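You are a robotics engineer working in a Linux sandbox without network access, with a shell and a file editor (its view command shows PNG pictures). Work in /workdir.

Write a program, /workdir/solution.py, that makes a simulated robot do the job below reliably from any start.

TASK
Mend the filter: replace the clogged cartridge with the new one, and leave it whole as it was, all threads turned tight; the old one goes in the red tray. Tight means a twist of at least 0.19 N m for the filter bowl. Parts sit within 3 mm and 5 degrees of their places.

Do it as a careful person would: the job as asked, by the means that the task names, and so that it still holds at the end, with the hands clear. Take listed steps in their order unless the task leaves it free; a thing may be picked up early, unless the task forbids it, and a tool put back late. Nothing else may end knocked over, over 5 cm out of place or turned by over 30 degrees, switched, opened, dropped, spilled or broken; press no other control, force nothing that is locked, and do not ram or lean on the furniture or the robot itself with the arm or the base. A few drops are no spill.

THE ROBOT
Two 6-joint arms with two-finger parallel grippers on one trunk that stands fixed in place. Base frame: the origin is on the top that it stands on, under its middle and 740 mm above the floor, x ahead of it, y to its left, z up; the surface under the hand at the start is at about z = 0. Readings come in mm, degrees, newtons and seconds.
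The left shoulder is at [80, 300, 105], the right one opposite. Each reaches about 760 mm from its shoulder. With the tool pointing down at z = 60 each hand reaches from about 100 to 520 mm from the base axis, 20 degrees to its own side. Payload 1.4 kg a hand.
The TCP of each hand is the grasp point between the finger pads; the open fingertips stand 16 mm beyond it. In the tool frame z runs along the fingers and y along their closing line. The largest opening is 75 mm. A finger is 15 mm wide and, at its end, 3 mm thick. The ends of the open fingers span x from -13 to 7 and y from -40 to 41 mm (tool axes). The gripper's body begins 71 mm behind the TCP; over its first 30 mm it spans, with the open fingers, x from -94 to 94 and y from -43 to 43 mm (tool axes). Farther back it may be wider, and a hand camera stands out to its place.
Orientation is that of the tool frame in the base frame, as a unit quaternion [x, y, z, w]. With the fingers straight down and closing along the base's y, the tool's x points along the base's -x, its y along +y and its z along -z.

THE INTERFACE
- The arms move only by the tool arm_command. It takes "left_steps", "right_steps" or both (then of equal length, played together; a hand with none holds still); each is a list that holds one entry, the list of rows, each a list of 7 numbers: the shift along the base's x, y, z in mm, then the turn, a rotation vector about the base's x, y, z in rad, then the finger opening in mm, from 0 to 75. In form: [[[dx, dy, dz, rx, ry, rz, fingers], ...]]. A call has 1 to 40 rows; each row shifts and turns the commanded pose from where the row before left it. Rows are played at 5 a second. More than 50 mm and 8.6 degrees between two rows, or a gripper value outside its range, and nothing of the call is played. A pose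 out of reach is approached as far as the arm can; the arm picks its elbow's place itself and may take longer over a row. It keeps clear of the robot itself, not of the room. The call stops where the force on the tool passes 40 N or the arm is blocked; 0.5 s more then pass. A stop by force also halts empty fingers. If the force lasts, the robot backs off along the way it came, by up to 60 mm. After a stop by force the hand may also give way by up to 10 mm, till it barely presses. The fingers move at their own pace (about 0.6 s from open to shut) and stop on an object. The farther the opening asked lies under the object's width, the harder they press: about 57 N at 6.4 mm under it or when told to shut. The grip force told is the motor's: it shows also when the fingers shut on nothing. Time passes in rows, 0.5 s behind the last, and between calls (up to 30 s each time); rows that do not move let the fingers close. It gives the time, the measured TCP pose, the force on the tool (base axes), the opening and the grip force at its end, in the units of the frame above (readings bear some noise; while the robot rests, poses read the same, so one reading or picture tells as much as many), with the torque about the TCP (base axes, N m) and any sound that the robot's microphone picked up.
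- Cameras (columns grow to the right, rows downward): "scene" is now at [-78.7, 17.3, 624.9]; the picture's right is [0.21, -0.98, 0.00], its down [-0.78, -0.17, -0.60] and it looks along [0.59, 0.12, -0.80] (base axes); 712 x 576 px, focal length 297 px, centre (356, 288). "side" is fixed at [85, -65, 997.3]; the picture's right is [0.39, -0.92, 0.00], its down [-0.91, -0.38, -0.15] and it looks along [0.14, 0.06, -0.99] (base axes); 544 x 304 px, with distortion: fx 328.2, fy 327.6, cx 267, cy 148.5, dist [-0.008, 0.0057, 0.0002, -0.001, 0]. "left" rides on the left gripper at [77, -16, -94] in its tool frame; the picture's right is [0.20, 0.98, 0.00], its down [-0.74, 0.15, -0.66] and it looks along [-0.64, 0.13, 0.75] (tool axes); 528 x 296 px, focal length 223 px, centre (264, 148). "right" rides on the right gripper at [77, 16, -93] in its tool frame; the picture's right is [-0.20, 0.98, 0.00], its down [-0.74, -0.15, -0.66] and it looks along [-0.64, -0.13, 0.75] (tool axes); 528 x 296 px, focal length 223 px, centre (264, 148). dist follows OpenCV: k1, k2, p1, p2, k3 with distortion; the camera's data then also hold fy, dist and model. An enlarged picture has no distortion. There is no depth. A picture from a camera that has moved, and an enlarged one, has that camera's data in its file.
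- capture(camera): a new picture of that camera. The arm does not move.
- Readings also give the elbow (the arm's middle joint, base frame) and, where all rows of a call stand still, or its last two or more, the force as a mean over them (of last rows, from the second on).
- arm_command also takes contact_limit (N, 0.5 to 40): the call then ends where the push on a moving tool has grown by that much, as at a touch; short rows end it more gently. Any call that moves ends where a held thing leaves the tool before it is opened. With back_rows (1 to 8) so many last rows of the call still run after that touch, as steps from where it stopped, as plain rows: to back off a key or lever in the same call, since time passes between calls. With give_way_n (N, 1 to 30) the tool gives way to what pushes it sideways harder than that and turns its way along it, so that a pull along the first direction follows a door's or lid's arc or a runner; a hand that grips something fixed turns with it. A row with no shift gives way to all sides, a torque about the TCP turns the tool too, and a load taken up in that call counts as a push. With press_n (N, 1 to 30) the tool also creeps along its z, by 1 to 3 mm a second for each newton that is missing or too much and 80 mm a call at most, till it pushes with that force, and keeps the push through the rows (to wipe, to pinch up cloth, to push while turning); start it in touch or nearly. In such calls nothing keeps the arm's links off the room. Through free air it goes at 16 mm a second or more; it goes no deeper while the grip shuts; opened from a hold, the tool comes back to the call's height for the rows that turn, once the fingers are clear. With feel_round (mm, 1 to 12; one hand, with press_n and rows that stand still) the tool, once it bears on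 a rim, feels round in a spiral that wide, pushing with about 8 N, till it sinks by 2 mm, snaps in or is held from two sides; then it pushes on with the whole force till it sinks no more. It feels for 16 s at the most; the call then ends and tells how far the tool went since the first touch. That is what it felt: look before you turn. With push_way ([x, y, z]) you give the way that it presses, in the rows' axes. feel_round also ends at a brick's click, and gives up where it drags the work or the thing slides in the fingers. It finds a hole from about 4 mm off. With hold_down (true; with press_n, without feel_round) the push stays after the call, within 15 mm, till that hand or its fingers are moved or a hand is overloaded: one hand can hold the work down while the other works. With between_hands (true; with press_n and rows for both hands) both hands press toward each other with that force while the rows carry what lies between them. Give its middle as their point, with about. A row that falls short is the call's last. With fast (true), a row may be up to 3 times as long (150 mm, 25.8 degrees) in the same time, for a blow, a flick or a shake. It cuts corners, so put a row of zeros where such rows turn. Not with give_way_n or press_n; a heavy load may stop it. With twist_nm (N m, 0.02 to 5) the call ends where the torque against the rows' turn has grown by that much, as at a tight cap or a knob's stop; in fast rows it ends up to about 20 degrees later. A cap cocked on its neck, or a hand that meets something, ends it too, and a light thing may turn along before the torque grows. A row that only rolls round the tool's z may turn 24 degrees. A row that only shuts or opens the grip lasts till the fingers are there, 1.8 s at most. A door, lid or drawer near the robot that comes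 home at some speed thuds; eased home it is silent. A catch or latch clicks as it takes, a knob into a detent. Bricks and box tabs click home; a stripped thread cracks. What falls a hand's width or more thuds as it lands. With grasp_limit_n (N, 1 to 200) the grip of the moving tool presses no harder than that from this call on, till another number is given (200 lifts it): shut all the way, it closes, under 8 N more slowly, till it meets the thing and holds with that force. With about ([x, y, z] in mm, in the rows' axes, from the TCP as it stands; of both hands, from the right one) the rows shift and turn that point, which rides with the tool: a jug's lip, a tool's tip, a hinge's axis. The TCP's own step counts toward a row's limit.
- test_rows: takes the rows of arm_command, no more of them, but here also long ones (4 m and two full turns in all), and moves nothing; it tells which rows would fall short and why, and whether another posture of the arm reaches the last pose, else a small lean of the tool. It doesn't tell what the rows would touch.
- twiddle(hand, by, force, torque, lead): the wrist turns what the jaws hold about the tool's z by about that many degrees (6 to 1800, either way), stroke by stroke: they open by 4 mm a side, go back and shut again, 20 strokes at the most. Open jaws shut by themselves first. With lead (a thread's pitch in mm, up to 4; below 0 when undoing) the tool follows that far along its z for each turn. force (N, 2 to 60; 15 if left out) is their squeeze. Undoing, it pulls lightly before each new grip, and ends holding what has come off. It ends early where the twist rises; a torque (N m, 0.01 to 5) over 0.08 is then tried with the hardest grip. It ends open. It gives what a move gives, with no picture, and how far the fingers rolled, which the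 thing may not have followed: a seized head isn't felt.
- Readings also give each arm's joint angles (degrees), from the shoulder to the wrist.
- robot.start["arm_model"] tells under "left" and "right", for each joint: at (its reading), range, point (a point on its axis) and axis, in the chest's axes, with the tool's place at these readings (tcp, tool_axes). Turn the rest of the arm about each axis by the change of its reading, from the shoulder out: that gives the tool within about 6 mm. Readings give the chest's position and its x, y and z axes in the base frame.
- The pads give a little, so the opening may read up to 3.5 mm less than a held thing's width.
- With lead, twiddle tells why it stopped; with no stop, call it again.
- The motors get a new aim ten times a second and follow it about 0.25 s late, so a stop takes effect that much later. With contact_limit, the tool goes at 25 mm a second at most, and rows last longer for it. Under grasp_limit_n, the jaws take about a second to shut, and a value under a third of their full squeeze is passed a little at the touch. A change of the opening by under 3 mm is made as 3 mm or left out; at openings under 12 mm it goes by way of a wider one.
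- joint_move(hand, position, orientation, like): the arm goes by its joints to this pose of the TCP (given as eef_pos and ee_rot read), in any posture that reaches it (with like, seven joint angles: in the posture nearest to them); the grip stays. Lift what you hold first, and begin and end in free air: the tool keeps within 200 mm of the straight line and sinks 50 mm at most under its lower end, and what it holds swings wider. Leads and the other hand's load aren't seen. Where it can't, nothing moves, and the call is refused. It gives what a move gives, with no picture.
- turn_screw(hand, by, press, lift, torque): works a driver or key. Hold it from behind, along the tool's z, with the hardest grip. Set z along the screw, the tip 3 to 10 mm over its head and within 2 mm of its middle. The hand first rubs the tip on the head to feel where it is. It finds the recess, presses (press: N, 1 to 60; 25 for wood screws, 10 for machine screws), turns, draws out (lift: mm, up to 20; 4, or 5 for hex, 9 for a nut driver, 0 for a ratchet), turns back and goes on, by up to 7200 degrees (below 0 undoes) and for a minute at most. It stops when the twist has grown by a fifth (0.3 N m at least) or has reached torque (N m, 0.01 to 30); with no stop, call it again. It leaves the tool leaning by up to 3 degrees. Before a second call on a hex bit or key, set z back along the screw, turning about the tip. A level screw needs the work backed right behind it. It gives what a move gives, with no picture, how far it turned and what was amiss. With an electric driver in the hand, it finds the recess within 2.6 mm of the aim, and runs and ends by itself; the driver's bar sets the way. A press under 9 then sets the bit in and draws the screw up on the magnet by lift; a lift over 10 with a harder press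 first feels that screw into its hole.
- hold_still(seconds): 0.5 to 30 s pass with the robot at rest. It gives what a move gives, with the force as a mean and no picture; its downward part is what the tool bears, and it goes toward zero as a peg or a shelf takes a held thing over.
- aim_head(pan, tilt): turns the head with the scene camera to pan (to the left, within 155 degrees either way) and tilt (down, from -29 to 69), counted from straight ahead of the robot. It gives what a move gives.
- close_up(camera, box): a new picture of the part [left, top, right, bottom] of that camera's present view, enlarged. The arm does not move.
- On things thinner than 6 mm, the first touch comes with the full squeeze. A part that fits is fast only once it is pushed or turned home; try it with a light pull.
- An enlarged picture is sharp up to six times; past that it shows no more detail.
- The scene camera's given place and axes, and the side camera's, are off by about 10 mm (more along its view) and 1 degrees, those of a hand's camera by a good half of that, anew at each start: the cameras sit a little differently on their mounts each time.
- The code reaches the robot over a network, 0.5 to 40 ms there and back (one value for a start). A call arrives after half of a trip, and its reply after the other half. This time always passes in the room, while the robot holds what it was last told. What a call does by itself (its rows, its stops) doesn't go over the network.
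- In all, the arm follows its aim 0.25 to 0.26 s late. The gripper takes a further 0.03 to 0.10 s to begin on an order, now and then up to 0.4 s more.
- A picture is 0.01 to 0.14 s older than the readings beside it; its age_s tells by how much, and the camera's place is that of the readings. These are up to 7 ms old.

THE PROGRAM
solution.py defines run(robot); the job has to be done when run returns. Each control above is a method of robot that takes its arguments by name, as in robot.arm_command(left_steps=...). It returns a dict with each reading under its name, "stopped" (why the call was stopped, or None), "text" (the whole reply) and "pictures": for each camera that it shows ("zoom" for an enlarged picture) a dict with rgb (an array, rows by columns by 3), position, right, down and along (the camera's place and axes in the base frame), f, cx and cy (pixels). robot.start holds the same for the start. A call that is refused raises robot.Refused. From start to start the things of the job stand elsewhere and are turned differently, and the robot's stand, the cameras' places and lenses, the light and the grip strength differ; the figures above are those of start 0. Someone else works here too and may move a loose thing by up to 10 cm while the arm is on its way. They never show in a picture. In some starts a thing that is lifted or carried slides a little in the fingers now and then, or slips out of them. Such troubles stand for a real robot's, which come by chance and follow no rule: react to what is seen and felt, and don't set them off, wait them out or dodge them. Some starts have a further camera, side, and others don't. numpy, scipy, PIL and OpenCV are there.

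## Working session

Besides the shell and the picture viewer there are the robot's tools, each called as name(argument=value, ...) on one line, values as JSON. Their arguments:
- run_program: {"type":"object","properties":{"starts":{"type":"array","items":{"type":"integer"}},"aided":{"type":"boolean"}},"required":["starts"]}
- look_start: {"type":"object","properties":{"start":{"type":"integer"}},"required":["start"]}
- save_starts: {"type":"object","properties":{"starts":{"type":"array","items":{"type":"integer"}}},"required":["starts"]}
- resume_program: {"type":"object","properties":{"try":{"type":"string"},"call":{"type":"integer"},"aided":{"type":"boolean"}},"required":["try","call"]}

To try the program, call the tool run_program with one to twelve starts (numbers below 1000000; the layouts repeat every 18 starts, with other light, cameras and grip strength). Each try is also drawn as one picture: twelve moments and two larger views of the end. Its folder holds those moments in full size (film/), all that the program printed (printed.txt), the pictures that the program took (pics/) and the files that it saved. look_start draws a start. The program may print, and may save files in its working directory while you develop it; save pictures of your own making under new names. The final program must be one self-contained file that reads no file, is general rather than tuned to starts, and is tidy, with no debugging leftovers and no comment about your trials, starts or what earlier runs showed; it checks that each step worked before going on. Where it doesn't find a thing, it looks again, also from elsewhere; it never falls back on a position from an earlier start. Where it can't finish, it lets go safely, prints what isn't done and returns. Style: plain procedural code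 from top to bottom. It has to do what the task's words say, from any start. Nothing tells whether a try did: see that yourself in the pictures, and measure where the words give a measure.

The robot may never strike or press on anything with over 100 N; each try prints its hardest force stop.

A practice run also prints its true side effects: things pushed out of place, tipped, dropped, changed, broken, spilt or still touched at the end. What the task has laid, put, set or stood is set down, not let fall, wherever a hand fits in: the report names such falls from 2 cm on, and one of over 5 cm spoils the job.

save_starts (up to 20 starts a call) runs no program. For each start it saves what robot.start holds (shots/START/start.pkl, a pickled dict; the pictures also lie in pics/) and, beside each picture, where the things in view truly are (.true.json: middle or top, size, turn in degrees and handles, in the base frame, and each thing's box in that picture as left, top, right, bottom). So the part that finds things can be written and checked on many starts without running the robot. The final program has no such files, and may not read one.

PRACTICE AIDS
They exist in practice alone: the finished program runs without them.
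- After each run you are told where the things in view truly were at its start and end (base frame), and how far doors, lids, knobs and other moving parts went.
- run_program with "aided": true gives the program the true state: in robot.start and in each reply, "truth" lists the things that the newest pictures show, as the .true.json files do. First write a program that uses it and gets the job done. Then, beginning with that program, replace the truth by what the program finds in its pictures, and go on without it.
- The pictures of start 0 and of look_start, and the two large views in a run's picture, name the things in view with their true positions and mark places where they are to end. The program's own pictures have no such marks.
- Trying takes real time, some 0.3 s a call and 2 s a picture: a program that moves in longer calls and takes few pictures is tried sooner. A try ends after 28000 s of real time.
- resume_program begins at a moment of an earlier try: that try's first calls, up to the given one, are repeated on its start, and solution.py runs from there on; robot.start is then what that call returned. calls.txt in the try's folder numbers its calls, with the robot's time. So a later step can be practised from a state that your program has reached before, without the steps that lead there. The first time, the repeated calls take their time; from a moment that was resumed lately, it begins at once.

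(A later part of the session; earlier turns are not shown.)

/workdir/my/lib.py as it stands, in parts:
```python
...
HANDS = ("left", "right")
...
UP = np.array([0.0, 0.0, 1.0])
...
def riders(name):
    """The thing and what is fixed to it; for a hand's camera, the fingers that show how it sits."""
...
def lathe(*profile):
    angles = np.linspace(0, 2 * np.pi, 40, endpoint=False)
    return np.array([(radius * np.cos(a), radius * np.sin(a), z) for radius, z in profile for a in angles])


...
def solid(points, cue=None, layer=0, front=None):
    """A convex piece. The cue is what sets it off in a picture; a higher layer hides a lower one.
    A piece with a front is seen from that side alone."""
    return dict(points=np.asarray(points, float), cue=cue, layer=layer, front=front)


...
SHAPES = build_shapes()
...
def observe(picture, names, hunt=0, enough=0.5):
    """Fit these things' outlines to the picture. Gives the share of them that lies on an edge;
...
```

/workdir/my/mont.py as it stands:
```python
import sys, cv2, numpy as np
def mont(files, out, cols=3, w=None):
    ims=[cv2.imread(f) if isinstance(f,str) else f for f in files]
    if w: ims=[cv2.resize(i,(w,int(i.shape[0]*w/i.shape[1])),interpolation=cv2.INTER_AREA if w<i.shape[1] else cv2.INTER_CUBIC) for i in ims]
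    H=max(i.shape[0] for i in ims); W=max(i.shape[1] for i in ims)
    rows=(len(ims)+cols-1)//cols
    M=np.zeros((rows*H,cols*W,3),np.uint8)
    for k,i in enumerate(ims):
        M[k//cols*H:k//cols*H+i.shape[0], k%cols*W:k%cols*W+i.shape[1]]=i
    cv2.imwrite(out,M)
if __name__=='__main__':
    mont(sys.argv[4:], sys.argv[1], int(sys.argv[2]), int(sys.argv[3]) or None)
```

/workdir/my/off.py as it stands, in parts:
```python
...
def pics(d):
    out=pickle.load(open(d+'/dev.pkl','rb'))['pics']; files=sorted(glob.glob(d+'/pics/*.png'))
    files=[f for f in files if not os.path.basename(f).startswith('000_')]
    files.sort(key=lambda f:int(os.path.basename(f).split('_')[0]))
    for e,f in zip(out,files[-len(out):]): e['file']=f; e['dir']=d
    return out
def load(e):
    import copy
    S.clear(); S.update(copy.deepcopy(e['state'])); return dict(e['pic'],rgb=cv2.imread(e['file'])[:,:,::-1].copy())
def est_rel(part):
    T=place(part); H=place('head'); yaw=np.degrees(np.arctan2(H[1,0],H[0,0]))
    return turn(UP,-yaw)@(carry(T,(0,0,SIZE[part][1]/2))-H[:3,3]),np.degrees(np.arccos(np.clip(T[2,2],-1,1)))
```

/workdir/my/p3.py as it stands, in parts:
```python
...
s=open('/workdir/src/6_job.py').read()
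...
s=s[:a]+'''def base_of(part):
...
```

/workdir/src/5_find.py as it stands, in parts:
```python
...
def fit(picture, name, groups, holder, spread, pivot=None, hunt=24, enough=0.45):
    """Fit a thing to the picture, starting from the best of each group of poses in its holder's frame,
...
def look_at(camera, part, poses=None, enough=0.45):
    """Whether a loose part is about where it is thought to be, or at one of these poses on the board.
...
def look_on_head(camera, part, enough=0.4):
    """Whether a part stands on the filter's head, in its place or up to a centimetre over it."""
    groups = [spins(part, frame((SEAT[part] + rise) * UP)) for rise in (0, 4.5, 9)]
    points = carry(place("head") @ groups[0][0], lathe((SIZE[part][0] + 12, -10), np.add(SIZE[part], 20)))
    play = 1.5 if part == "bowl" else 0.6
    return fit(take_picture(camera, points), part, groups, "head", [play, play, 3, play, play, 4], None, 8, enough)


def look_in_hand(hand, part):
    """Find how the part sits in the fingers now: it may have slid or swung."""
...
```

View /workdir/my/m.png

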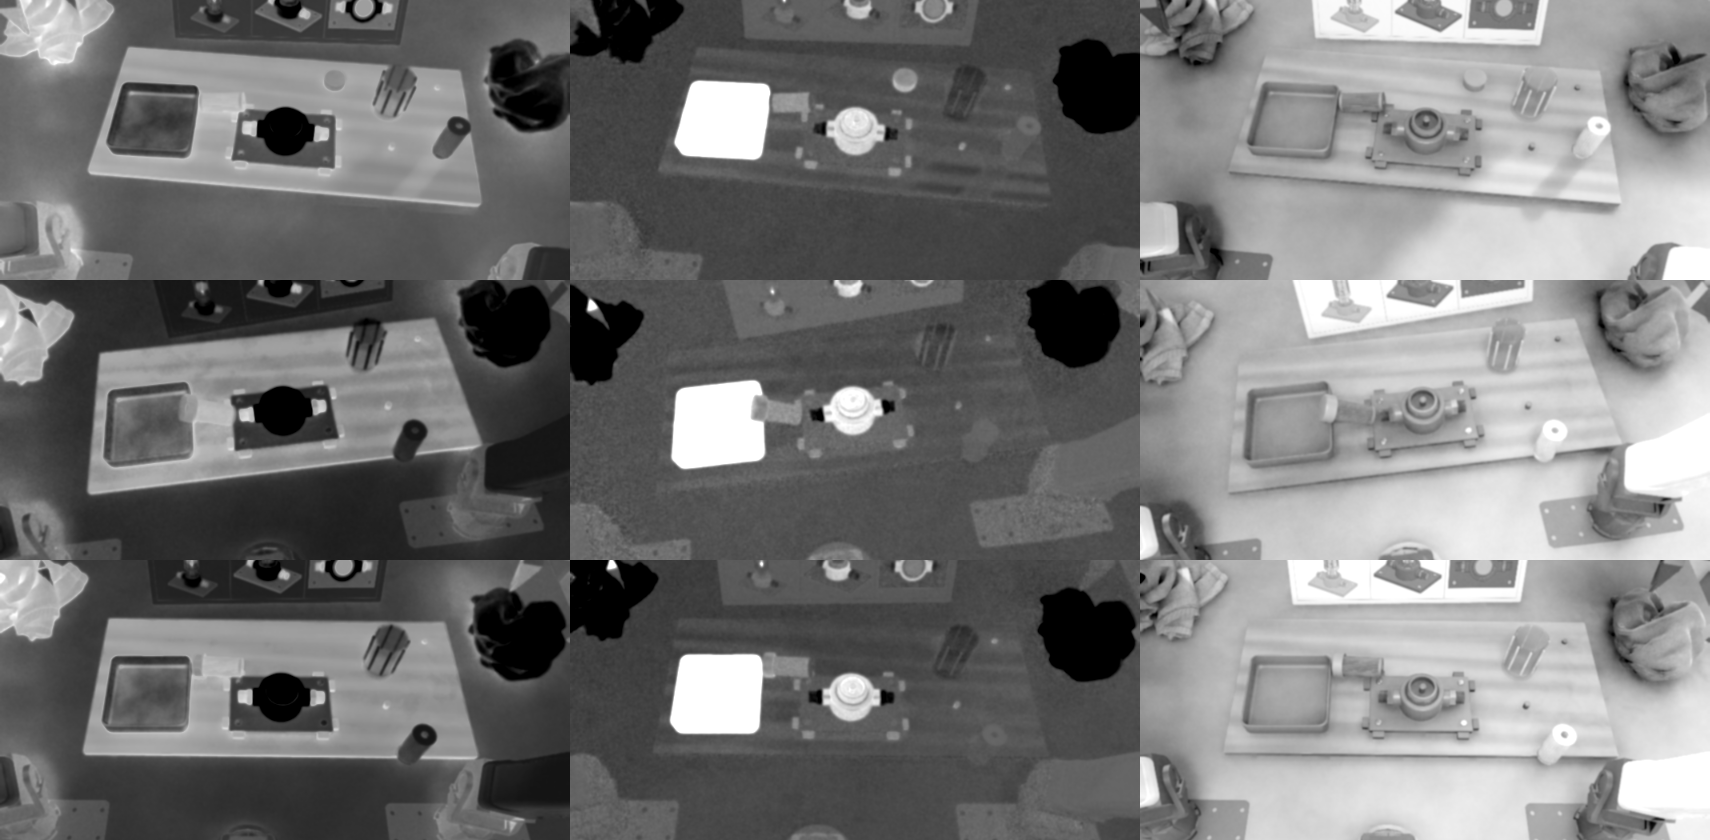

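```bash
cd /workdir/my; cat > t67.py <<'EOF'
from off import *
from multiprocessing import Pool
G=fit.__globals__; _cue=cue_image
def mk(f):
    def cue_image(picture,cue,blur):
        if cue!='rust': return _cue(picture,cue,blur)
        store=picture.setdefault('cues',{})
        if (cue,blur) not in store:
            r,g,b=cv2.split(cv2.GaussianBlur(picture['rgb'].astype(np.float32),(0,0),blur)); t=r+g+b+30
            store[cue,blur]=f((r-b)/t,(r-g)/t,np.log(t)).astype(np.float32)
        return store[cue,blur]
    return cue_image
def cart(body,ring):
    pieces=[solid(lathe((15.6,4),(15.6,66)),body,5)]
    for end,way in ((0,-1),(70,1)):
        pieces+=[solid(lathe((16,end),(16,end-4*way)),ring,5),solid(lathe((16,end)),"any",5.2,way*UP),solid(lathe((5.6,end)),"any",5.4,way*UP)]
    return pieces
hue=lambda w,r: 2*r-w
tri=lambda w,r,p=0.1: np.maximum(np.minimum(hue(w,r),2*p-hue(w,r)),-0.06)
V={'now':(None,'brown','brown'),
   'A':(lambda w,r,l: tri(w,r)+0.4*np.minimum(w,.15)-0.03*l,'rust','brown'),
   'B':(lambda w,r,l: tri(w,r)+0.4*np.minimum(w,.15)-0.03*l,'rust','any'),
   'C':(lambda w,r,l: tri(w,r)+np.minimum(w,.15)-np.maximum(r-.22,0)-0.07*l,'rust','any'),
   'D':(lambda w,r,l: np.minimum(hue(w,r),0.06)+0.5*np.minimum(w,.15)-np.maximum(r-.22,0)-0.05*l,'rust','any'),
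   'E':(lambda w,r,l: 1.5*np.minimum(hue(w,r),0.08)+np.minimum(w,.1)-1.5*np.maximum(r-.22,0)-0.05*l,'rust','any')}
def use(v):
    f,b,r=V[v]; G['cue_image']=mk(f); SHAPES['old']=cart(b,r)
def job(d):
    out=[]; P=pics(d)
    for e,nx in zip(P,P[1:]):
        st=e['state']; s=e['stack']
        if 'old' not in st or 'clogged cartridge' not in e['truth']: continue
        kind=None
        if s[-1]=='look_in_hand' and st['old']['holder'] in HANDS and s[-2] in('meet','set_down') and (s[-2]=='meet' or 'discard_old' in s): kind='hand'
        elif s[-1]=='meet' and 'pull_apart' in s: kind='helper'
        elif s[-1]=='look_at' and 'discard_old' in s: kind='at '+s[-2]
        elif s[-1]=='look_on_head' and s[-2]=='pick' and 'remove_cap' in s: kind='head'
        if not kind: continue
        row=[]
        for v in V:
            use(v); p=load(e); G['take_picture']=lambda *a:p
            hand=p['camera'].split()[0]
            if kind=='hand': look_in_hand(hand,'old')
            elif kind=='helper': observe(p,riders('old'),40,.4)
            elif kind=='head': look_on_head(hand,'old')
            else: look_at(hand,'old')
            T=e['truth']; err=np.nan
            if 'filter head' in T: err=np.linalg.norm(est_rel('old')[0]-np.array(T['clogged cartridge']['centre'])+np.array(T['filter head']['centre'])*(1,1,0))
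            row.append((observe(p,riders('old'),enough=9),err))
        out.append((kind,row))
    return out
if __name__=='__main__':
    with Pool(2) as P: R=sum(P.map(job,sorted(glob.glob('/workdir/runs/03[35]*'))),[])
    np.set_printoptions(precision=2)
    for k in sorted({k for k,_ in R}):
        a=np.array([r for kk,r in R if kk==k]); print(k,len(a),'mean',a[:,:,0].mean(0),'min',a[:,:,0].min(0),'err',np.nanmedian(a[:,:,1],0))
EOF
time OMP_NUM_THREADS=1 python3 t67.py
```

```text
at pick 3 mean [0.1  0.3  0.11 0.12 0.12 0.27] min [0.03 0.03 0.04 0.06 0.04 0.05] err [237.75 237.75 237.75 237.75 237.75 237.75]
at set_down 16 mean [0.95 0.95 0.92 0.92 0.92 0.92] min [0.73 0.75 0.8  0.78 0.66 0.66] err [1.25 1.18 1.32 1.39 1.33 1.33]
hand 55 mean [0.86 0.85 0.86 0.86 0.85 0.84] min [0.6  0.6  0.6  0.61 0.61 0.61] err [1.72 1.98 2.26 2.09 2.03 2.02]
head 20 mean [0.68 0.69 0.71 0.71 0.7  0.7 ] min [0.59 0.6  0.63 0.62 0.62 0.61] err [0.99 1.03 1.15 1.12 1.11 1.17]
helper 36 mean [0.82 0.82 0.82 0.82 0.82 0.81] min [0.72 0.72 0.73 0.73 0.73 0.72] err [2.76 2.77 2.77 2.76 2.77 2.76]
real	1m55.476s
user	3m44.445s
sys	0m1.439s
```

```bash
cd /workdir; wc -l src/*.py; cat src/1_geometry.py src/2_shapes.py src/3_fit.py
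```

```text
  253 src/1_geometry.py
   67 src/2_shapes.py
  168 src/3_fit.py
  204 src/4_motion.py
  217 src/5_find.py
  680 src/6_job.py
 1589 total
"""Replace the cartridge of the filter.

All lengths are mm and all angles degrees. A pose is a 4 x 4 matrix. The origin of a round part is
the middle of its foot, with z along its axis. One Kalman filter holds the errors of the arms, the
cameras and the things; it is fed by fitting the outlines of known shapes to the pictures.
"""
import itertools

import cv2
import numpy as np
from scipy.spatial.transform import Rotation

HANDS = ("left", "right")
PARTS = ("bowl", "cap", "old", "new")
THINGS = ("scene", "left camera", "right camera", "board", "head", "tray") + PARTS
SLOT = {name: np.arange(6) + 6 * i for i, name in enumerate(THINGS)}
SLOT.update({hand: np.arange(15) + 15 * i + 6 * len(THINGS) for i, hand in enumerate(HANDS)})

NAMES = {"bowl": "bowl", "cap": "cap", "old": "old cartridge", "new": "new cartridge", "tray": "tray"}
SIZE = {"bowl": (28, 81), "cap": (20, 16), "old": (16, 70), "new": (16, 70)}  # radius, height
SEAT = {"bowl": 57, "cap": 118, "old": 56, "new": 56}  # the height of a part's foot in the filter
THREAD_START = 66  # that of the bowl where it lies loose on its thread
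BOARD_TOP, PLATE, TRAY_FLOOR = 12, 9, 4  # thicknesses
PINCH = 9  # how far beyond the TCP the fingers take a part's axis
PEGS = ((-47, -170), (81, -255))
ATTEMPTS = 18
UP = np.array([0.0, 0.0, 1.0])

JOINTS = [0, 1, 3, 4, 5, 6]  # the readings list one more, which is fixed
MIDDLE = np.array([0, 10, 85, 70, 90, 0])
STIFFNESS = np.radians([80, 80, 80, 10, 10, 10])  # N m a degree
ARM_ERRORS = np.r_[5, 5, 4, 1.5, 1.2, 1.2, 2.5, 2.5, 2.5, 1.2, 1.5, 1, 0.8, 0.6, 0.4]  # shift, joint offsets, gains
MOUNT_ERRORS = [6, 5, 6, 0.5, 0.5, 0.5]

S = {}  # the robot, its last reply and all that is known so far


class Trouble(Exception):
    """A step did not work."""


# ---------------------------------------------------------------- poses

def turn(axis, degrees):
    x, y, z = axis
    k = np.array([[0, -z, y], [z, 0, -x], [-y, x, 0.0]]) / np.sqrt(x * x + y * y + z * z)
    a = np.radians(degrees)
    return np.eye(3) + np.sin(a) * k + (1 - np.cos(a)) * k @ k


def turn_by(vector):
    size = np.linalg.norm(vector)
    return turn(vector, size) if size > 1e-9 else np.eye(3)


def turn_between(new, old):
    return np.degrees(Rotation.from_matrix(new[:3, :3] @ old[:3, :3].T).as_rotvec())


def aligning(way, goal):
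    """The least turn that takes one direction to another."""
    axis = np.cross(way, goal)
    return turn(axis + 1e-12, np.degrees(np.arctan2(np.linalg.norm(axis), way @ goal)))


def frame(origin=(0, 0, 0), axes=np.eye(3)):
    pose = np.eye(4)
    pose[:3, :3], pose[:3, 3] = axes, origin
    return pose


def inverse(pose):
    return frame(-pose[:3, :3].T @ pose[:3, 3], pose[:3, :3].T)


def carry(pose, points):
    return np.asarray(points, float) @ pose[:3, :3].T + pose[:3, 3]


def above(pose, height):
    return frame((0, 0, height)) @ pose


def tool_axes(heading, lean=0.0):
    """The fingers point down and, by the lean, toward the heading; they close across it."""
    return turn(UP, heading) @ turn((0, 1, 0), -lean) @ np.diag([-1.0, 1.0, -1.0])


def flipped(part):
    return frame((0, 0, SIZE[part][1]), turn((1, 0, 0), 180))


def camera_pose(picture):
    axes = np.column_stack([picture[k] for k in ("right", "down", "along")])
    return frame(picture["position"], Rotation.from_matrix(axes).as_matrix())


def read_pose(hand):
    reply = S["reply"]
    return frame(reply[hand + "_eef_pos"], Rotation.from_quat(reply[hand + "_ee_rot"]).as_matrix())


# ---------------------------------------------------------------- the arms' joints

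def forward(hand, joints):
    """The tool's pose, and a point on each joint's axis and its direction."""
    arm = S[hand]
    pose, points, axes = np.eye(4), [], []
    for point, axis, angle in zip(arm["points"], arm["axes"], joints - arm["at"]):
        points.append(carry(pose, point))
        axes.append(pose[:3, :3] @ axis)
        rotation = turn(axis, angle)
        pose = pose @ frame(point - rotation @ point, rotation)
    return pose @ arm["tool"], np.array(points), np.array(axes)


def solve(hand, pose, joints):
    for _ in range(30):
        now, points, axes = forward(hand, joints)
        miss = np.r_[pose[:3, 3] - now[:3, 3], 200 * np.radians(turn_between(pose, now))]
        if np.abs(miss).max() < 0.01:
            return joints
        slope = np.vstack([np.cross(axes, now[:3, 3] - points).T, 200 * axes.T])
        step = np.degrees(np.linalg.solve(slope.T @ slope + 4 * np.eye(6), slope.T @ miss))
        joints = joints + step / max(1, np.abs(step).max() / 25)
    return np.full(6, np.nan)


def bearing(hand, point):
    way = np.asarray(point)[:2] - S[hand]["points"][0, :2]
    return np.degrees(np.arctan2(way[1], way[0]))


def joints_for(hand, pose, near=None):
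    """What the motors read when the tool truly is at this pose."""
    shift, offset, gain = np.split(S["x"][SLOT[hand]], [3, 9])
    if near is None:
        near = MIDDLE + np.eye(6)[0] * bearing(hand, pose[:3, 3]) * S[hand]["axes"][0, 2]
    return MIDDLE + (solve(hand, frame(-shift) @ pose, near) - offset - MIDDLE) / (1 + gain / 60)


def margin(hand, joints):
    """How far the joints stay from their limits."""
    low, high = S[hand]["range"].T
    return np.nan_to_num(np.min(np.minimum(joints - low, high - joints)), nan=-99)


def leeway(hand, joints):
    """The same, but no more than a degree for each 4 mm between the gripper and the arm's own base and upper arm."""
    if margin(hand, joints) < 0:
        return margin(hand, joints)
    pose, points, _ = forward(hand, joints)
    foot = points[0] * (1, 1, 0)
    body = np.vstack([np.linspace(points[1], points[2], 25), np.linspace(foot - (0, 112, 0), foot + (0, 112, 0), 20)])
    balls = carry(pose, [(82, -18 * np.sign(foot[1]), -118), (-54, 0, -49)])
    gap = (np.linalg.norm(body[:, None] - balls, axis=2) - (63, 124)).min()
    return min(margin(hand, joints), (gap - S["caution"]) / 4)


def true_pose(hand, joints, x=None):
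    shift, offset, gain = np.split((S["x"] if x is None else x)[SLOT[hand]], [3, 9])
    return frame(shift) @ forward(hand, joints + offset + gain * (joints - MIDDLE) / 60)[0]


# ---------------------------------------------------------------- where things are

def place(name, x=None, known=None):
    """The pose of a hand or thing in the base frame."""
    x = S["x"] if x is None else x
    known = {} if known is None else known
    if name is None:
        return np.eye(4)
    if name in HANDS and name not in known:
        known[name] = true_pose(name, S[name]["joints"], x)
    if name not in known:
        pose, error = S[name]["pose"], x[SLOT[name]]
        local = frame(pose[:3, 3] + error[:3], turn_by(error[3:]) @ pose[:3, :3])
        known[name] = place(S[name]["holder"], x, known) @ local
    return known[name]


def holders(name):
    """The thing, what it rides on, and so on down to a hand or the bench."""
    if name is None:
        return []
    return [name] + ([] if name in HANDS else holders(S[name]["holder"]))


def riders(name):
    """The thing and what is fixed to it; for a hand's camera, the fingers that show how it sits."""
    if name == "board":
        return ["head", "board"]
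    if name.endswith("camera"):
        return [S[name]["holder"]]
    return [name] + [part for part in PARTS if part in S and S[part]["holder"] == name]


def other(hand):
    return HANDS[1 - HANDS.index(hand)]


def doubt(name, spread, pivot=None):
    """Widen an estimate. A thing turns about its origin or about a pivot in its holder's frame."""
    root = np.diag(np.asarray(spread, float))
    if pivot is not None:
        root[:3, 3:] = np.cross(np.radians(root[3:, 3:]), S[name]["pose"][:3, 3] - pivot).T
    S["P"][np.ix_(SLOT[name], SLOT[name])] += root @ root.T


def assume(name, pose, holder, spread, pivot=None):
    """Start the estimate of a thing anew, at this pose in its holder's frame."""
    S[name] = dict(pose=pose, holder=holder)
    S["x"][SLOT[name]] = S["P"][SLOT[name]] = S["P"][:, SLOT[name]] = 0
    doubt(name, spread, pivot)


def take_reply(reply):
    S["reply"] = reply
    for hand in HANDS:
        rough = np.array(reply[hand + "_joint angles"])[JOINTS]
        fine = solve(hand, read_pose(hand), rough)
        S[hand]["joints"] = rough if np.isnan(fine).any() else fine


def forget():
    """Drop all that has been seen: only the robot's own figures and their errors are left."""
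    for name in THINGS:
        S.pop(name, None)
    size = sum(map(len, SLOT.values()))
    S.update(x=np.zeros(size), P=np.zeros((size, size)), thread="started")
    for hand in HANDS:
        doubt(hand, ARM_ERRORS)
        assume(hand + " camera", S[hand]["mount"], hand, MOUNT_ERRORS)
    assume("scene", camera_pose(S["views"]["scene"]), None, [8, 8, 12, 1, 1, 1])


def begin(robot):
    start = robot.start
    S.clear()
    S.update(robot=robot, reply=start, views=dict(start["pictures"]), trunk=start["chest position"][:2], caution=0)
    chest = frame(start["chest position"], np.array(start["chest axes"]).T)
    for hand in HANDS:
        model = start["arm_model"][hand]
        axes = np.array(model["axis"])[JOINTS] @ chest[:3, :3].T
        tool = frame(model["tcp"], Rotation.from_matrix(np.array(model["tool_axes"]).T).as_matrix())
        S[hand] = dict(at=np.array(model["at"])[JOINTS], range=np.array(model["range"])[JOINTS],
                       points=carry(chest, np.array(model["point"])[JOINTS]), tool=chest @ tool,
                       axes=axes / np.linalg.norm(axes, axis=1, keepdims=True),
                       mount=inverse(read_pose(hand)) @ camera_pose(start["pictures"][hand]),
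                       aim=read_pose(hand), lead=np.zeros(6), opening=75)
    take_reply(start)
    for hand in HANDS:
        S[hand]["goal"] = S[hand]["seen at"] = S[hand]["joints"]


# ---------------------------------------------------------------- shapes

def lathe(*profile):
    angles = np.linspace(0, 2 * np.pi, 40, endpoint=False)
    return np.array([(radius * np.cos(a), radius * np.sin(a), z) for radius, z in profile for a in angles])


def box(xs, ys, zs):
    return np.array(list(itertools.product(xs, ys, zs)), float)


def solid(points, cue=None, layer=0, front=None):
    """A convex piece. The cue is what sets it off in a picture; a higher layer hides a lower one.
    A piece with a front is seen from that side alone."""
    return dict(points=np.asarray(points, float), cue=cue, layer=layer, front=front)


def cartridge(cue):
    radius = 16.3 if cue == "white" else 16  # white looks a little wider than it is
    pieces = [solid(lathe((radius - 0.4, 4), (radius - 0.4, 66)), cue, 5)]
    for end, way in ((0, -1), (70, 1)):
        pieces += [solid(lathe((radius, end), (radius, end - 4 * way)), cue, 5),
                   solid(lathe((radius, end)), "any", 5.2, way * UP), solid(lathe((5.6, end)), "any", 5.4, way * UP)]
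    return pieces


def build_shapes():
    board = [solid(np.vstack([box((-130, 130), range(-300, 301, 50), (0, BOARD_TOP)),
                              box(range(-130, 131, 52), (-300, 300), (0, BOARD_TOP))]), "warm")]
    head = [solid(np.vstack([box((-50, 50), (-80, 80), (12, 20)), box((-49, 49), (-79, 79), (21,))]), "cool", 1),
            solid(lathe((34, 21), (34, 53), (33.2, 54.8), (31.3, 55.6)), "cool", 2),
            solid(lathe((26.2, 55.6)), "warm", 3), solid(lathe((23, 57), (23, 72)), None, 4)]
    for side in (-1, 1):
        for profile, cue, layer in ((((12.6, 25), (12.6, 47)), "cool", 2), (((14, 47), (14, 57)), None, 3),
                                    (((9.5, 57), (9.5, 66.5)), "warm", 2)):
            head.append(solid(lathe(*profile)[:, [0, 2, 1]] * (1, side, 1) + (0, 0, 37), cue, layer))
        for block in (box((50, 61), (56, 75), (12, 24)), box((26, 44), (80, 91), (12, 24))):
            head += [solid(block * (end, side, 1), None, 2) for end in (-1, 1)]
    tray = [solid(np.vstack([lathe((7, 0), (9, 30)) + corner for corner in box((-55, 55), (-55, 55), (0,))]), "red", 2)]
    rib = box((26.2, 28.4), (-1.05, 1.05), (17.7, 74.9))
    bowl = [solid(lathe((27, 0), (27, 77.6), (24, 80.6)), "cool", 5)]
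    bowl += [solid(rib @ turn(UP, a).T, "bright", 7, turn(UP, a)[:, 0]) for a in range(0, 360, 45)]
    cap = [solid(lathe((20, 0), (20, 15), (19, 16)), "orange", 6)]
    return dict(board=board, head=head, tray=tray, bowl=bowl, cap=cap, old=cartridge("brown"), new=cartridge("white"))


SHAPES = build_shapes()


def solids(name):
    if name not in HANDS:
        return SHAPES[name]
    tip = [(6.1, 0, 16), (-4.5, 0, 16), (6.1, 2.5, 16), (-4.5, 2.5, 16)]
    middle = [(6.4, 0.9, -10.8), (6.4, 7.2, -10.8), (-16.7, 0, 2.3)]
    base = [(6.3, 2.9, -43), (6.3, 20.8, -43), (-57.8, 2.8, -43)]
    root = base + [(7, 25, -55), (7, 22, -75), (-70, 22, -75), (-70, 3, -75), (20, 3, -75)]
    pieces = [solid(box((-70, 18), (-60, 60), (-85, -71)), None, 9)]
    for side in (-1, 1):
        for points, cue, layer in ((tip + middle, "dark", 8), (middle + base, "dark", 8), (root, None, 9)):
            pieces.append(solid((np.array(points) + (0, width(name) / 2, 0)) * (1, side, 1), cue, layer))
    return pieces


def width(hand):
    return S["reply"][hand + "_grip_width"]


# ---------------------------------------------------------------- fitting outlines to pictures

def project(picture, points):
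    return points[..., :2] / np.maximum(points[..., 2:], 1) * picture["f"] + (picture["cx"] - 0.5, picture["cy"] - 0.5)


def cue_image(picture, cue, blur):
    store = picture.setdefault("cues", {})
    if (cue, blur) not in store:
        red, green, blue = cv2.split(cv2.GaussianBlur(picture["rgb"].astype(np.float32), (0, 0), blur))
        total = red + green + blue + 30
        warmth, redness, light = (red - blue) / total, (red - green) / total, np.log(total)
        store[cue, blur] = {"warm": warmth, "cool": -warmth, "red": redness,
                            "blue": (blue - np.maximum(red, green)) / total,
                            "orange": np.minimum(redness, 1.5 * (green - blue) / total) + 0.3 * warmth,
                            "brown": np.minimum(warmth, 0.15) - np.maximum(redness - 0.22, 0) - 0.1 * light,
                            "bright": 0.15 * light - 0.3 * np.maximum(warmth, 0),
                            "any": 0.15 * light - 0.3 * warmth,
                            "dark": -0.15 * light - 0.5 * np.abs(warmth),
                            "white": 0.2 * light - 0.5 * np.abs(warmth)}[cue]
    return store[cue, blur]


def sample(image, pixels):
    flat = pixels.astype(np.float32).reshape(len(pixels), -1, 2)
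    values = cv2.remap(image, flat, None, cv2.INTER_LINEAR, borderMode=cv2.BORDER_REPLICATE)
    return values.reshape(pixels.shape[:-1] + image.shape[2:])


def in_view(picture, names, x=None):
    """The poses of these things in the frame of the picture's camera."""
    known = {}
    view = inverse(place(picture["camera"], x, known))
    return np.array([view @ place(name, x, known) for name in names])


def outline(picture, names, gap, x=None):
    """Points along the unhidden outlines of these things, or None if there are hardly any."""
    shown = list(names) + [name for name in tuple(SHAPES) + HANDS if name in S and name not in names]
    size = np.array(picture["rgb"].shape[1::-1])
    hulls = []
    for owner, (name, pose) in enumerate(zip(shown, in_view(picture, shown, x))):
        for piece in solids(name):
            points = carry(pose, piece["points"])
            points = points[points[:, 2] > 15]
            if len(points) >= 3 and (piece["front"] is None or pose[:3, :3] @ piece["front"] @ points[0] < 0):
                points = points[cv2.convexHull(project(picture, points).astype(np.float32), returnPoints=False)[:, 0]]
                pixels = project(picture, points)
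                sides = np.roll(pixels, -1, axis=0) - pixels
                lengths = np.linalg.norm(sides, axis=1) + 1e-9
                hulls.append((owner, piece, points, pixels, lengths, sides[:, ::-1] * (1, -1) / lengths[:, None]))
    found = []
    for owner, piece, points, _, lengths, normals in hulls:
        if owner >= len(names) or piece["cue"] is None:
            continue
        ends = np.cumsum(lengths)
        along = np.arange(2.0, min(ends[-1], 1e5), 4.0)
        k = np.searchsorted(ends, along)
        a, b, share = points[k], points[(k + 1) % len(points)], 1 - (ends[k] - along) / lengths[k]
        spots = a + (b - a) * (share * a[:, 2] / (share * a[:, 2] + (1 - share) * b[:, 2]))[:, None]
        pixels = project(picture, spots)
        keep = np.flatnonzero(((pixels > 3) & (pixels < size - 4)).all(axis=1))
        for its_owner, cover, its_points, corners, _, its_normals in hulls:
            if cover is not piece and cover["layer"] >= piece["layer"] and len(keep):
                outside = (pixels[keep] @ its_normals.T - (corners * its_normals).sum(axis=1)).max(axis=1)
                behind = its_owner != owner and spots[keep, 2] < its_points[:, 2].min() - 8
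                keep = keep[behind | (outside > (-0.3 if (its_owner, cover["layer"]) == (owner, piece["layer"]) else gap))]
        found += [(owner, piece["cue"], spots[i], pixels[i], normals[k[i]]) for i in keep]
    if len(found) >= 12:
        return dict(zip(("owner", "cue", "spot", "pixel", "normal"), map(np.array, zip(*found))))
    return None


def edge_offsets(picture, line, reach):
    """How far outside each outline point the picture's edge lies, and how clear it is."""
    steps = np.arange(-reach - 1.5, reach + 1.6, 0.5)
    pixel, normal = line["pixel"], line["normal"]
    grid = (pixel[:, None, None] + steps[:, None, None] * normal[:, None, None]
            + np.array([[-1.3], [0], [1.3]]) * (normal[:, ::-1] * (1, -1))[:, None, None])
    profile = np.zeros((len(pixel), len(steps)))
    for cue in set(line["cue"]):
        mine = line["cue"] == cue
        profile[mine] = sample(cue_image(picture, cue, 0.7), grid[mine]).mean(axis=2)
    drop, steps = profile[:, :-4] - profile[:, 4:], steps[2:-2]
    drop = np.where(line["cue"][:, None] == "any", np.abs(drop), drop)
    peaks = (drop[:, 1:-1] >= drop[:, :-2]) & (drop[:, 1:-1] >= drop[:, 2:])
    merit = peaks * np.minimum(drop[:, 1:-1], 0.1 + 0.2 * drop[:, 1:-1]) * np.exp(-0.5 * (steps[1:-1] / reach) ** 2)
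    best = merit.argmax(axis=1) + 1
    before, top, after = (drop[np.arange(len(pixel)), best + k] for k in (-1, 0, 1))
    fine = np.clip(0.25 * (after - before) / np.maximum(2 * top - before - after, 1e-6), -0.25, 0.25)
    return steps[best] + fine, np.clip((top - 0.01) / 0.03, 0, 1) * (merit.max(axis=1) > 0)


def best_shift(picture, line, reach):
    """The shift in pixels that lays the whole outline best on the picture, and its score."""
    steps = np.linspace(-reach, reach, int(min(reach, 30)) + 1)
    shifts = np.stack(np.meshgrid(steps, steps), axis=-1).reshape(-1, 2)
    score = np.zeros(len(shifts))
    for cue in set(line["cue"]):
        mine = line["cue"] == cue
        image, normal = cue_image(picture, cue, 2.0), 4 * line["normal"][mine][:, None]
        grid = line["pixel"][mine][:, None] + shifts
        drop = np.clip(sample(image, grid - normal) - sample(image, grid + normal), -0.12, 0.12)
        score += (np.abs(drop) if cue == "any" else drop).sum(axis=0)
    best = np.argmax(score * (1 - 0.1 * (shifts ** 2).sum(axis=1) / reach ** 2))
    return shifts[best], score[best] / len(line["cue"])


def observe(picture, names, hunt=0, enough=0.5):
    """Fit these things' outlines to the picture. Gives the share of them that lies on an edge;
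    if that is enough, the estimate takes the picture in."""
    prior, spread, x = S["x"], S["P"], S["x"].copy()
    free = np.unique(np.concatenate([SLOT[k] for name in (picture["camera"], *names) for k in holders(name)]))
    poses = in_view(picture, names)
    moves = np.array([(in_view(picture, names, x + 0.01 * unit) - poses) / 0.01 for unit in np.eye(len(x))[free]])
    moves = (moves @ np.linalg.inv(poses))[:, :, :3]
    compact = [name for name in names if name != "board"]
    rounds = [(reach, compact) for reach in (0, 12, 6)[:2 if compact == names else 3] if hunt]
    rounds += [(reach, names) for reach in (12, 8, 6, 4, 3, 2, 2)[compact == names:]]
    for reach, some in rounds:
        line = outline(picture, some, 2 + 0.5 * (reach or 8), x)
        if line is None:
            return 0.0
        spot, normal = line["spot"], line["normal"]
        if reach:
            offset, trust = edge_offsets(picture, line, reach)
        else:
            offset, trust = normal @ best_shift(picture, line, hunt)[0], np.full(len(spot), 10 / len(spot))
        across = np.column_stack([normal, -(normal * spot[:, :2]).sum(axis=1) / spot[:, 2]]) * picture["f"] / spot[:, 2:]
        slope = np.zeros((len(spot), len(x)))
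        slope[:, free] = np.einsum("ni,fnij,nj->nf", across, moves[:, line["owner"]], np.c_[spot, np.ones(len(spot))])
        step = np.zeros(len(x))
        for _ in range(5):
            weight = 0.3 * trust / (1 + ((offset - slope @ step) / (0.3 * (reach or 999))) ** 2)
            after = np.linalg.solve(np.eye(len(x)) + spread @ slope.T @ (weight[:, None] * slope), spread)
            step = prior + after @ slope.T @ (weight * (offset + slope @ (x - prior))) - x
        x += step
    share = np.mean((trust > 0.3) & (np.abs(offset - slope @ step) < 1.3))
    if share >= enough:
        S["x"], S["P"] = x, (after + after.T) / 2
    return share


def take_picture(camera, points=None):
    """A picture; given points in the base frame, an enlarged one that just holds them."""
    for hand in HANDS:
        moved = np.abs(S[hand]["joints"] - S[hand]["seen at"])
        doubt(hand, np.r_[0.1, 0.1, 0.1, 0.02 + np.sqrt(0.001 * moved), np.zeros(6)])
        S[hand]["seen at"] = S[hand]["joints"]
    whole, name = S["views"][camera], camera if camera == "scene" else camera + " camera"
    if points is None:
        return dict(S["robot"].capture(camera=camera)["pictures"][camera], camera=name)
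    pixels = project(whole, carry(inverse(place(name)), points))
    size = np.array(whole["rgb"].shape[1::-1])
    span = size * np.clip((np.ptp(pixels, axis=0) / size).max(), 1 / 6, 1)
    corner = np.clip((pixels.min(axis=0) + pixels.max(axis=0) - span) / 2, 0, size - span)
    part = [int(v) for v in (*corner, *(corner + span))]
    return dict(S["robot"].close_up(camera=camera, box=part)["pictures"]["zoom"], camera=name)


def on_plane(picture, pixels, height):
    """Where the rays through these pixels meet a level plane."""
    camera = place(picture["camera"])
    flat = (np.atleast_2d(pixels) - (picture["cx"] - 0.5, picture["cy"] - 0.5)) / picture["f"]
    rays = np.c_[flat, np.ones(len(flat))] @ camera[:3, :3].T
    return camera[:3, 3] + rays * (height - camera[2, 3]) / np.minimum(rays[:, 2:], -1e-3)
```

```bash
cd /workdir; cat src/4_motion.py
```

```text
# ---------------------------------------------------------------- keeping clear

def held_by(hand):
    return [part for part in PARTS if part in S and hand in holders(part)]


def holding(hand):
    return S[hand]["opening"] == 0 and width(hand) > 22


def rims(parts):
    """Points round the ends of these parts."""
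    return np.vstack([carry(place(part), lathe((SIZE[part][0], 0), SIZE[part])[::2]) for part in parts])


def skin(hand, opening, load=True):
    """Points on the gripper, its camera and what it holds, in the tool frame."""
    finger = np.array([(6, 3, 16), (-5, 3, 16), (6, 7, -11), (-17, 2, 2), (-37, 3, -20), (6, 14, -27),
                       (6, 21, -43), (-25, 12, -43), (-58, 3, -43), (6, 25, -60), (-70, 22, -70)]) + (0, opening / 2, 0)
    points = [finger, finger * (1, -1, 1), box((-94, -60, -25, 20), range(-60, 61, 30), (-71,)),
              box((65, 90), (-28, 0, 28), (-82, -106))]
    if load and held_by(hand):
        points.append(carry(inverse(place(hand)), rims(held_by(hand))))
    return np.vstack(points)


def posts(without=()):
    """All that stands on the bench, as upright posts: x, y, radius and top."""
    rows = [(*S["trunk"], 60, 700)]
    fixed = dict(head=[(0, 0, 36, 72), (0, 50, 20, 52), (0, -50, 20, 52), (0, 40, 68, 25), (0, -40, 68, 25)],
                 tray=[(x, y, 42, 42) for x in (-32, 32) for y in (-32, 32)],
                 board=[(x, y, 6, 24) for x, y in PEGS] + [(60, y, 130, 120) for y in (-460, 460)])
    for name, members in fixed.items():
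        if name in S and name not in without:
            rows += [(*carry(place(name), (x, y, 0))[:2], radius, top) for x, y, radius, top in members]
    for part in PARTS:
        if part in S and part not in without and holders(part)[-1] not in HANDS:
            radius, height = SIZE[part]
            top = rims([part])[:, 2].max()
            rows += [(*carry(place(part), (0, 0, share * height))[:2], radius, top) for share in (0.1, 0.5, 0.9)]
    return np.array(rows)


def room(points, things):
    """The least distance from these points to those posts."""
    beside = np.linalg.norm(points[:, None, :2] - things[:, :2], axis=2) - things[:, 2]
    return np.maximum(beside, points[:, None, 2] - things[:, 3]).min()


def in_tray(points):
    return "tray" in S and (np.abs(carry(inverse(place("tray")), points)[..., :2]) < 60).all(axis=-1)


def ground(points):
    """The height of the bench, the board or the tray's floor under these points."""
    height = BOARD_TOP * (np.abs(carry(inverse(place("board")), points)[..., :2]) < (130, 300)).all(axis=-1)
    plate = (np.abs(carry(inverse(place("head")), points)[..., :2]) < (50, 80)).all(axis=-1)
    return height + PLATE * plate + TRAY_FLOOR * in_tray(points)


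def relief(points):
    """The same with the tray's wall and the leaflet, which leans back behind the board."""
    x, y, _ = carry(inverse(place("board")), points).T
    wall = np.abs(np.abs(carry(inverse(place("tray")), points)[:, :2]).max(axis=1) - 60) < 7
    return np.max([ground(points), 44 * wall, (np.abs(y) < 235) * (x - 174) / 0.65], axis=0)


def possible(hand, pose, rise, without, opening, gap=8):
    """Whether the gripper fits in at this pose and the arm can rise straight from it."""
    local = skin(hand, opening, load=False)
    points = carry(pose, local)
    return ((points[:, 2] - relief(points) > 0.08 * np.hypot(local[:, 0], local[:, 2]) - 2.5).all()
            and room(points, posts(["tray", *without])) > gap
            and all(leeway(hand, joints_for(hand, above(pose, height))) > 2.5 for height in (rise, 0, rise / 2)))


# ---------------------------------------------------------------- moving

def row_between(old, new, opening):
    return [float(v) for v in (*(new[:3, 3] - old[:3, 3]), *np.radians(turn_between(new, old)), opening)]


def drive(paths, pace=1.0, **options):
    """Play each hand's list of joint angles. Gives the reason if the call was stopped."""
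    tracks = {}
    for hand, path in paths.items():
        corners = [solve(hand, S[hand]["aim"], S[hand]["joints"]), *path]
        tracks[hand] = np.vstack([np.linspace(*pair, 6, endpoint=False) for pair in zip(corners, path)] + [path[-1]])
    if min(margin(hand, track) for hand, track in tracks.items()) < -90:
        raise Trouble("a pose is out of reach")
    need = 1e-6
    for hand, track in tracks.items():
        poses = [forward(hand, joints)[0] for joints in track]
        rows = np.array([row_between(*pair, 0) for pair in zip(poses, poses[1:])])
        need = np.maximum(need, np.max([np.linalg.norm(rows[:, :3], axis=1) / 30, np.linalg.norm(rows[:, 3:6], axis=1) / 0.11,
                                        np.abs(np.diff(track, axis=0)).max(axis=1) / 7], axis=0))
    clock = np.r_[0, np.cumsum(need)] / pace
    count = int(clock[-1]) + 1
    marks = np.interp(np.arange(1, count + 1) / count * clock[-1], clock, range(len(clock)))
    for chunk in np.array_split(marks, count // 40 + 1):
        steps, aims = {}, {}
        for hand, track in tracks.items():
            low, high = S[hand]["range"].T
            joints = np.column_stack([np.interp(chunk, range(len(track)), column) for column in track.T])
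            poses = [S[hand]["aim"]] + [forward(hand, np.clip(j, low + 1.2, high - 1.2))[0] for j in joints]
            steps[hand + "_steps"] = [[row_between(*pair, S[hand]["opening"]) for pair in zip(poses, poses[1:])]]
            aims[hand] = poses[-1]
        take_reply(S["robot"].arm_command(**steps, **options))
        stopped = S["reply"]["stopped"] or ("out of reach" if "out of reach" in S["reply"]["text"] else None)
        for hand in tracks:
            S[hand]["aim"] = read_pose(hand) if stopped else aims[hand]
        if stopped:
            S["caution"] += 6 * ("robot's body" in S["reply"]["text"])
            for hand in tracks:
                S[hand].update(goal=S[hand]["joints"], lead=np.zeros(6))
            return stopped
    return None


def must(stopped):
    if stopped:
        raise Trouble(stopped)


def straight(hand, pose, count):
    """Joint angles along the straight way from the hand's last goal to this pose."""
    joints = S[hand]["goal"]
    old, path = true_pose(hand, joints), []
    for share in np.arange(1, count + 1) / count:
        between = frame(old[:3, 3] + share * (pose[:3, 3] - old[:3, 3]),
                        turn_by(share * turn_between(pose, old)) @ old[:3, :3])
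        joints = joints_for(hand, between, joints)
        path.append(joints)
    if margin(hand, np.array(path)) < -1:
        raise Trouble("a pose is out of reach")


def yielding(hand, force):
    """How far the command must lie beyond the goal for the soft joints to press with this force."""
    pose, points, axes = forward(hand, S[hand]["goal"])
    return np.cross(axes, pose[:3, 3] - points) @ np.asarray(force, float) / 1000 / STIFFNESS


def glide(hand, pose, pace=0.5):
    path = straight(hand, pose, 4)
    S[hand]["goal"] = path[-1]
    must(drive({hand: path + S[hand]["lead"]}, pace))


def press(hand, force):
    must(drive({hand: [S[hand]["goal"] + S[hand]["lead"] + yielding(hand, force)]}, 0.2))


def reach(hand, pose, within=1.2):
    """Glide through free air, then make up for what the joints lag."""
    glide(hand, pose)
    arm = S[hand]
    for _ in range(4):
        now = place(hand)
        if np.linalg.norm((arm["aim"] - read_pose(hand))[:3, 3]) > 22:
            raise Trouble("something is in the way")
        if np.linalg.norm(pose[:3, 3] - now[:3, 3]) < within and np.linalg.norm(turn_between(pose, now)) < 0.7 * within:
            break
        arm["lead"] = np.clip(arm["lead"] + 0.8 * (arm["goal"] - arm["joints"]), -2, 2)
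        must(drive({hand: [arm["goal"] + arm["lead"]]}))


def travel(hand, pose):
    """Go up as far as the things on the way ask, across and down to this pose."""
    goal = joints_for(hand, pose)
    if margin(hand, goal) < 0:
        raise Trouble("a pose is out of reach")
    points, things = skin(hand, width(hand)), posts()
    ends = np.array([S[hand]["joints"], goal])
    for height in range(35, 200, 15):
        for end in ends:
            while carry(true_pose(hand, end), points)[:, 2].min() < height and margin(hand, end) > -2:
                end[1] -= 0.5
        swept = np.vstack([carry(true_pose(hand, joints), points) for joints in np.linspace(*ends, 25)])
        if room(swept, things) > 16 and swept[:, 2].min() > 28:
            break
    middle = ends.mean(axis=0)
    for _ in range(5):
        if min(leeway(hand, joints) for end in ends for joints in np.linspace(middle, end, 5)[:-1]) < 2:
            middle[2] -= 4
    S[hand].update(goal=goal, lead=np.zeros(6))
    must(drive({hand: [ends[0], middle, ends[1], goal]}, 0.7 if holding(hand) else 1.0))


def set_fingers(hand, opening, force=200):
    S[hand]["opening"] = opening
    rows = [[0.0] * 6 + [float(opening)]] * 2
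    take_reply(S["robot"].arm_command(**{hand + "_steps": [rows]}, grasp_limit_n=force))


def rest(hand):
    """Take an empty hand out of the way of the other one and of the head camera."""
    side = np.sign(S[hand]["points"][0, 1])
    point = S[hand]["points"][0] * (1, 1, 0) + turn(UP, 15 * side) @ (230, 0, 240)
    if np.linalg.norm(place(hand)[:3, 3] - point) > 30 and not holding(hand):
        travel(hand, frame(point, tool_axes(15 * side, 25)))
```

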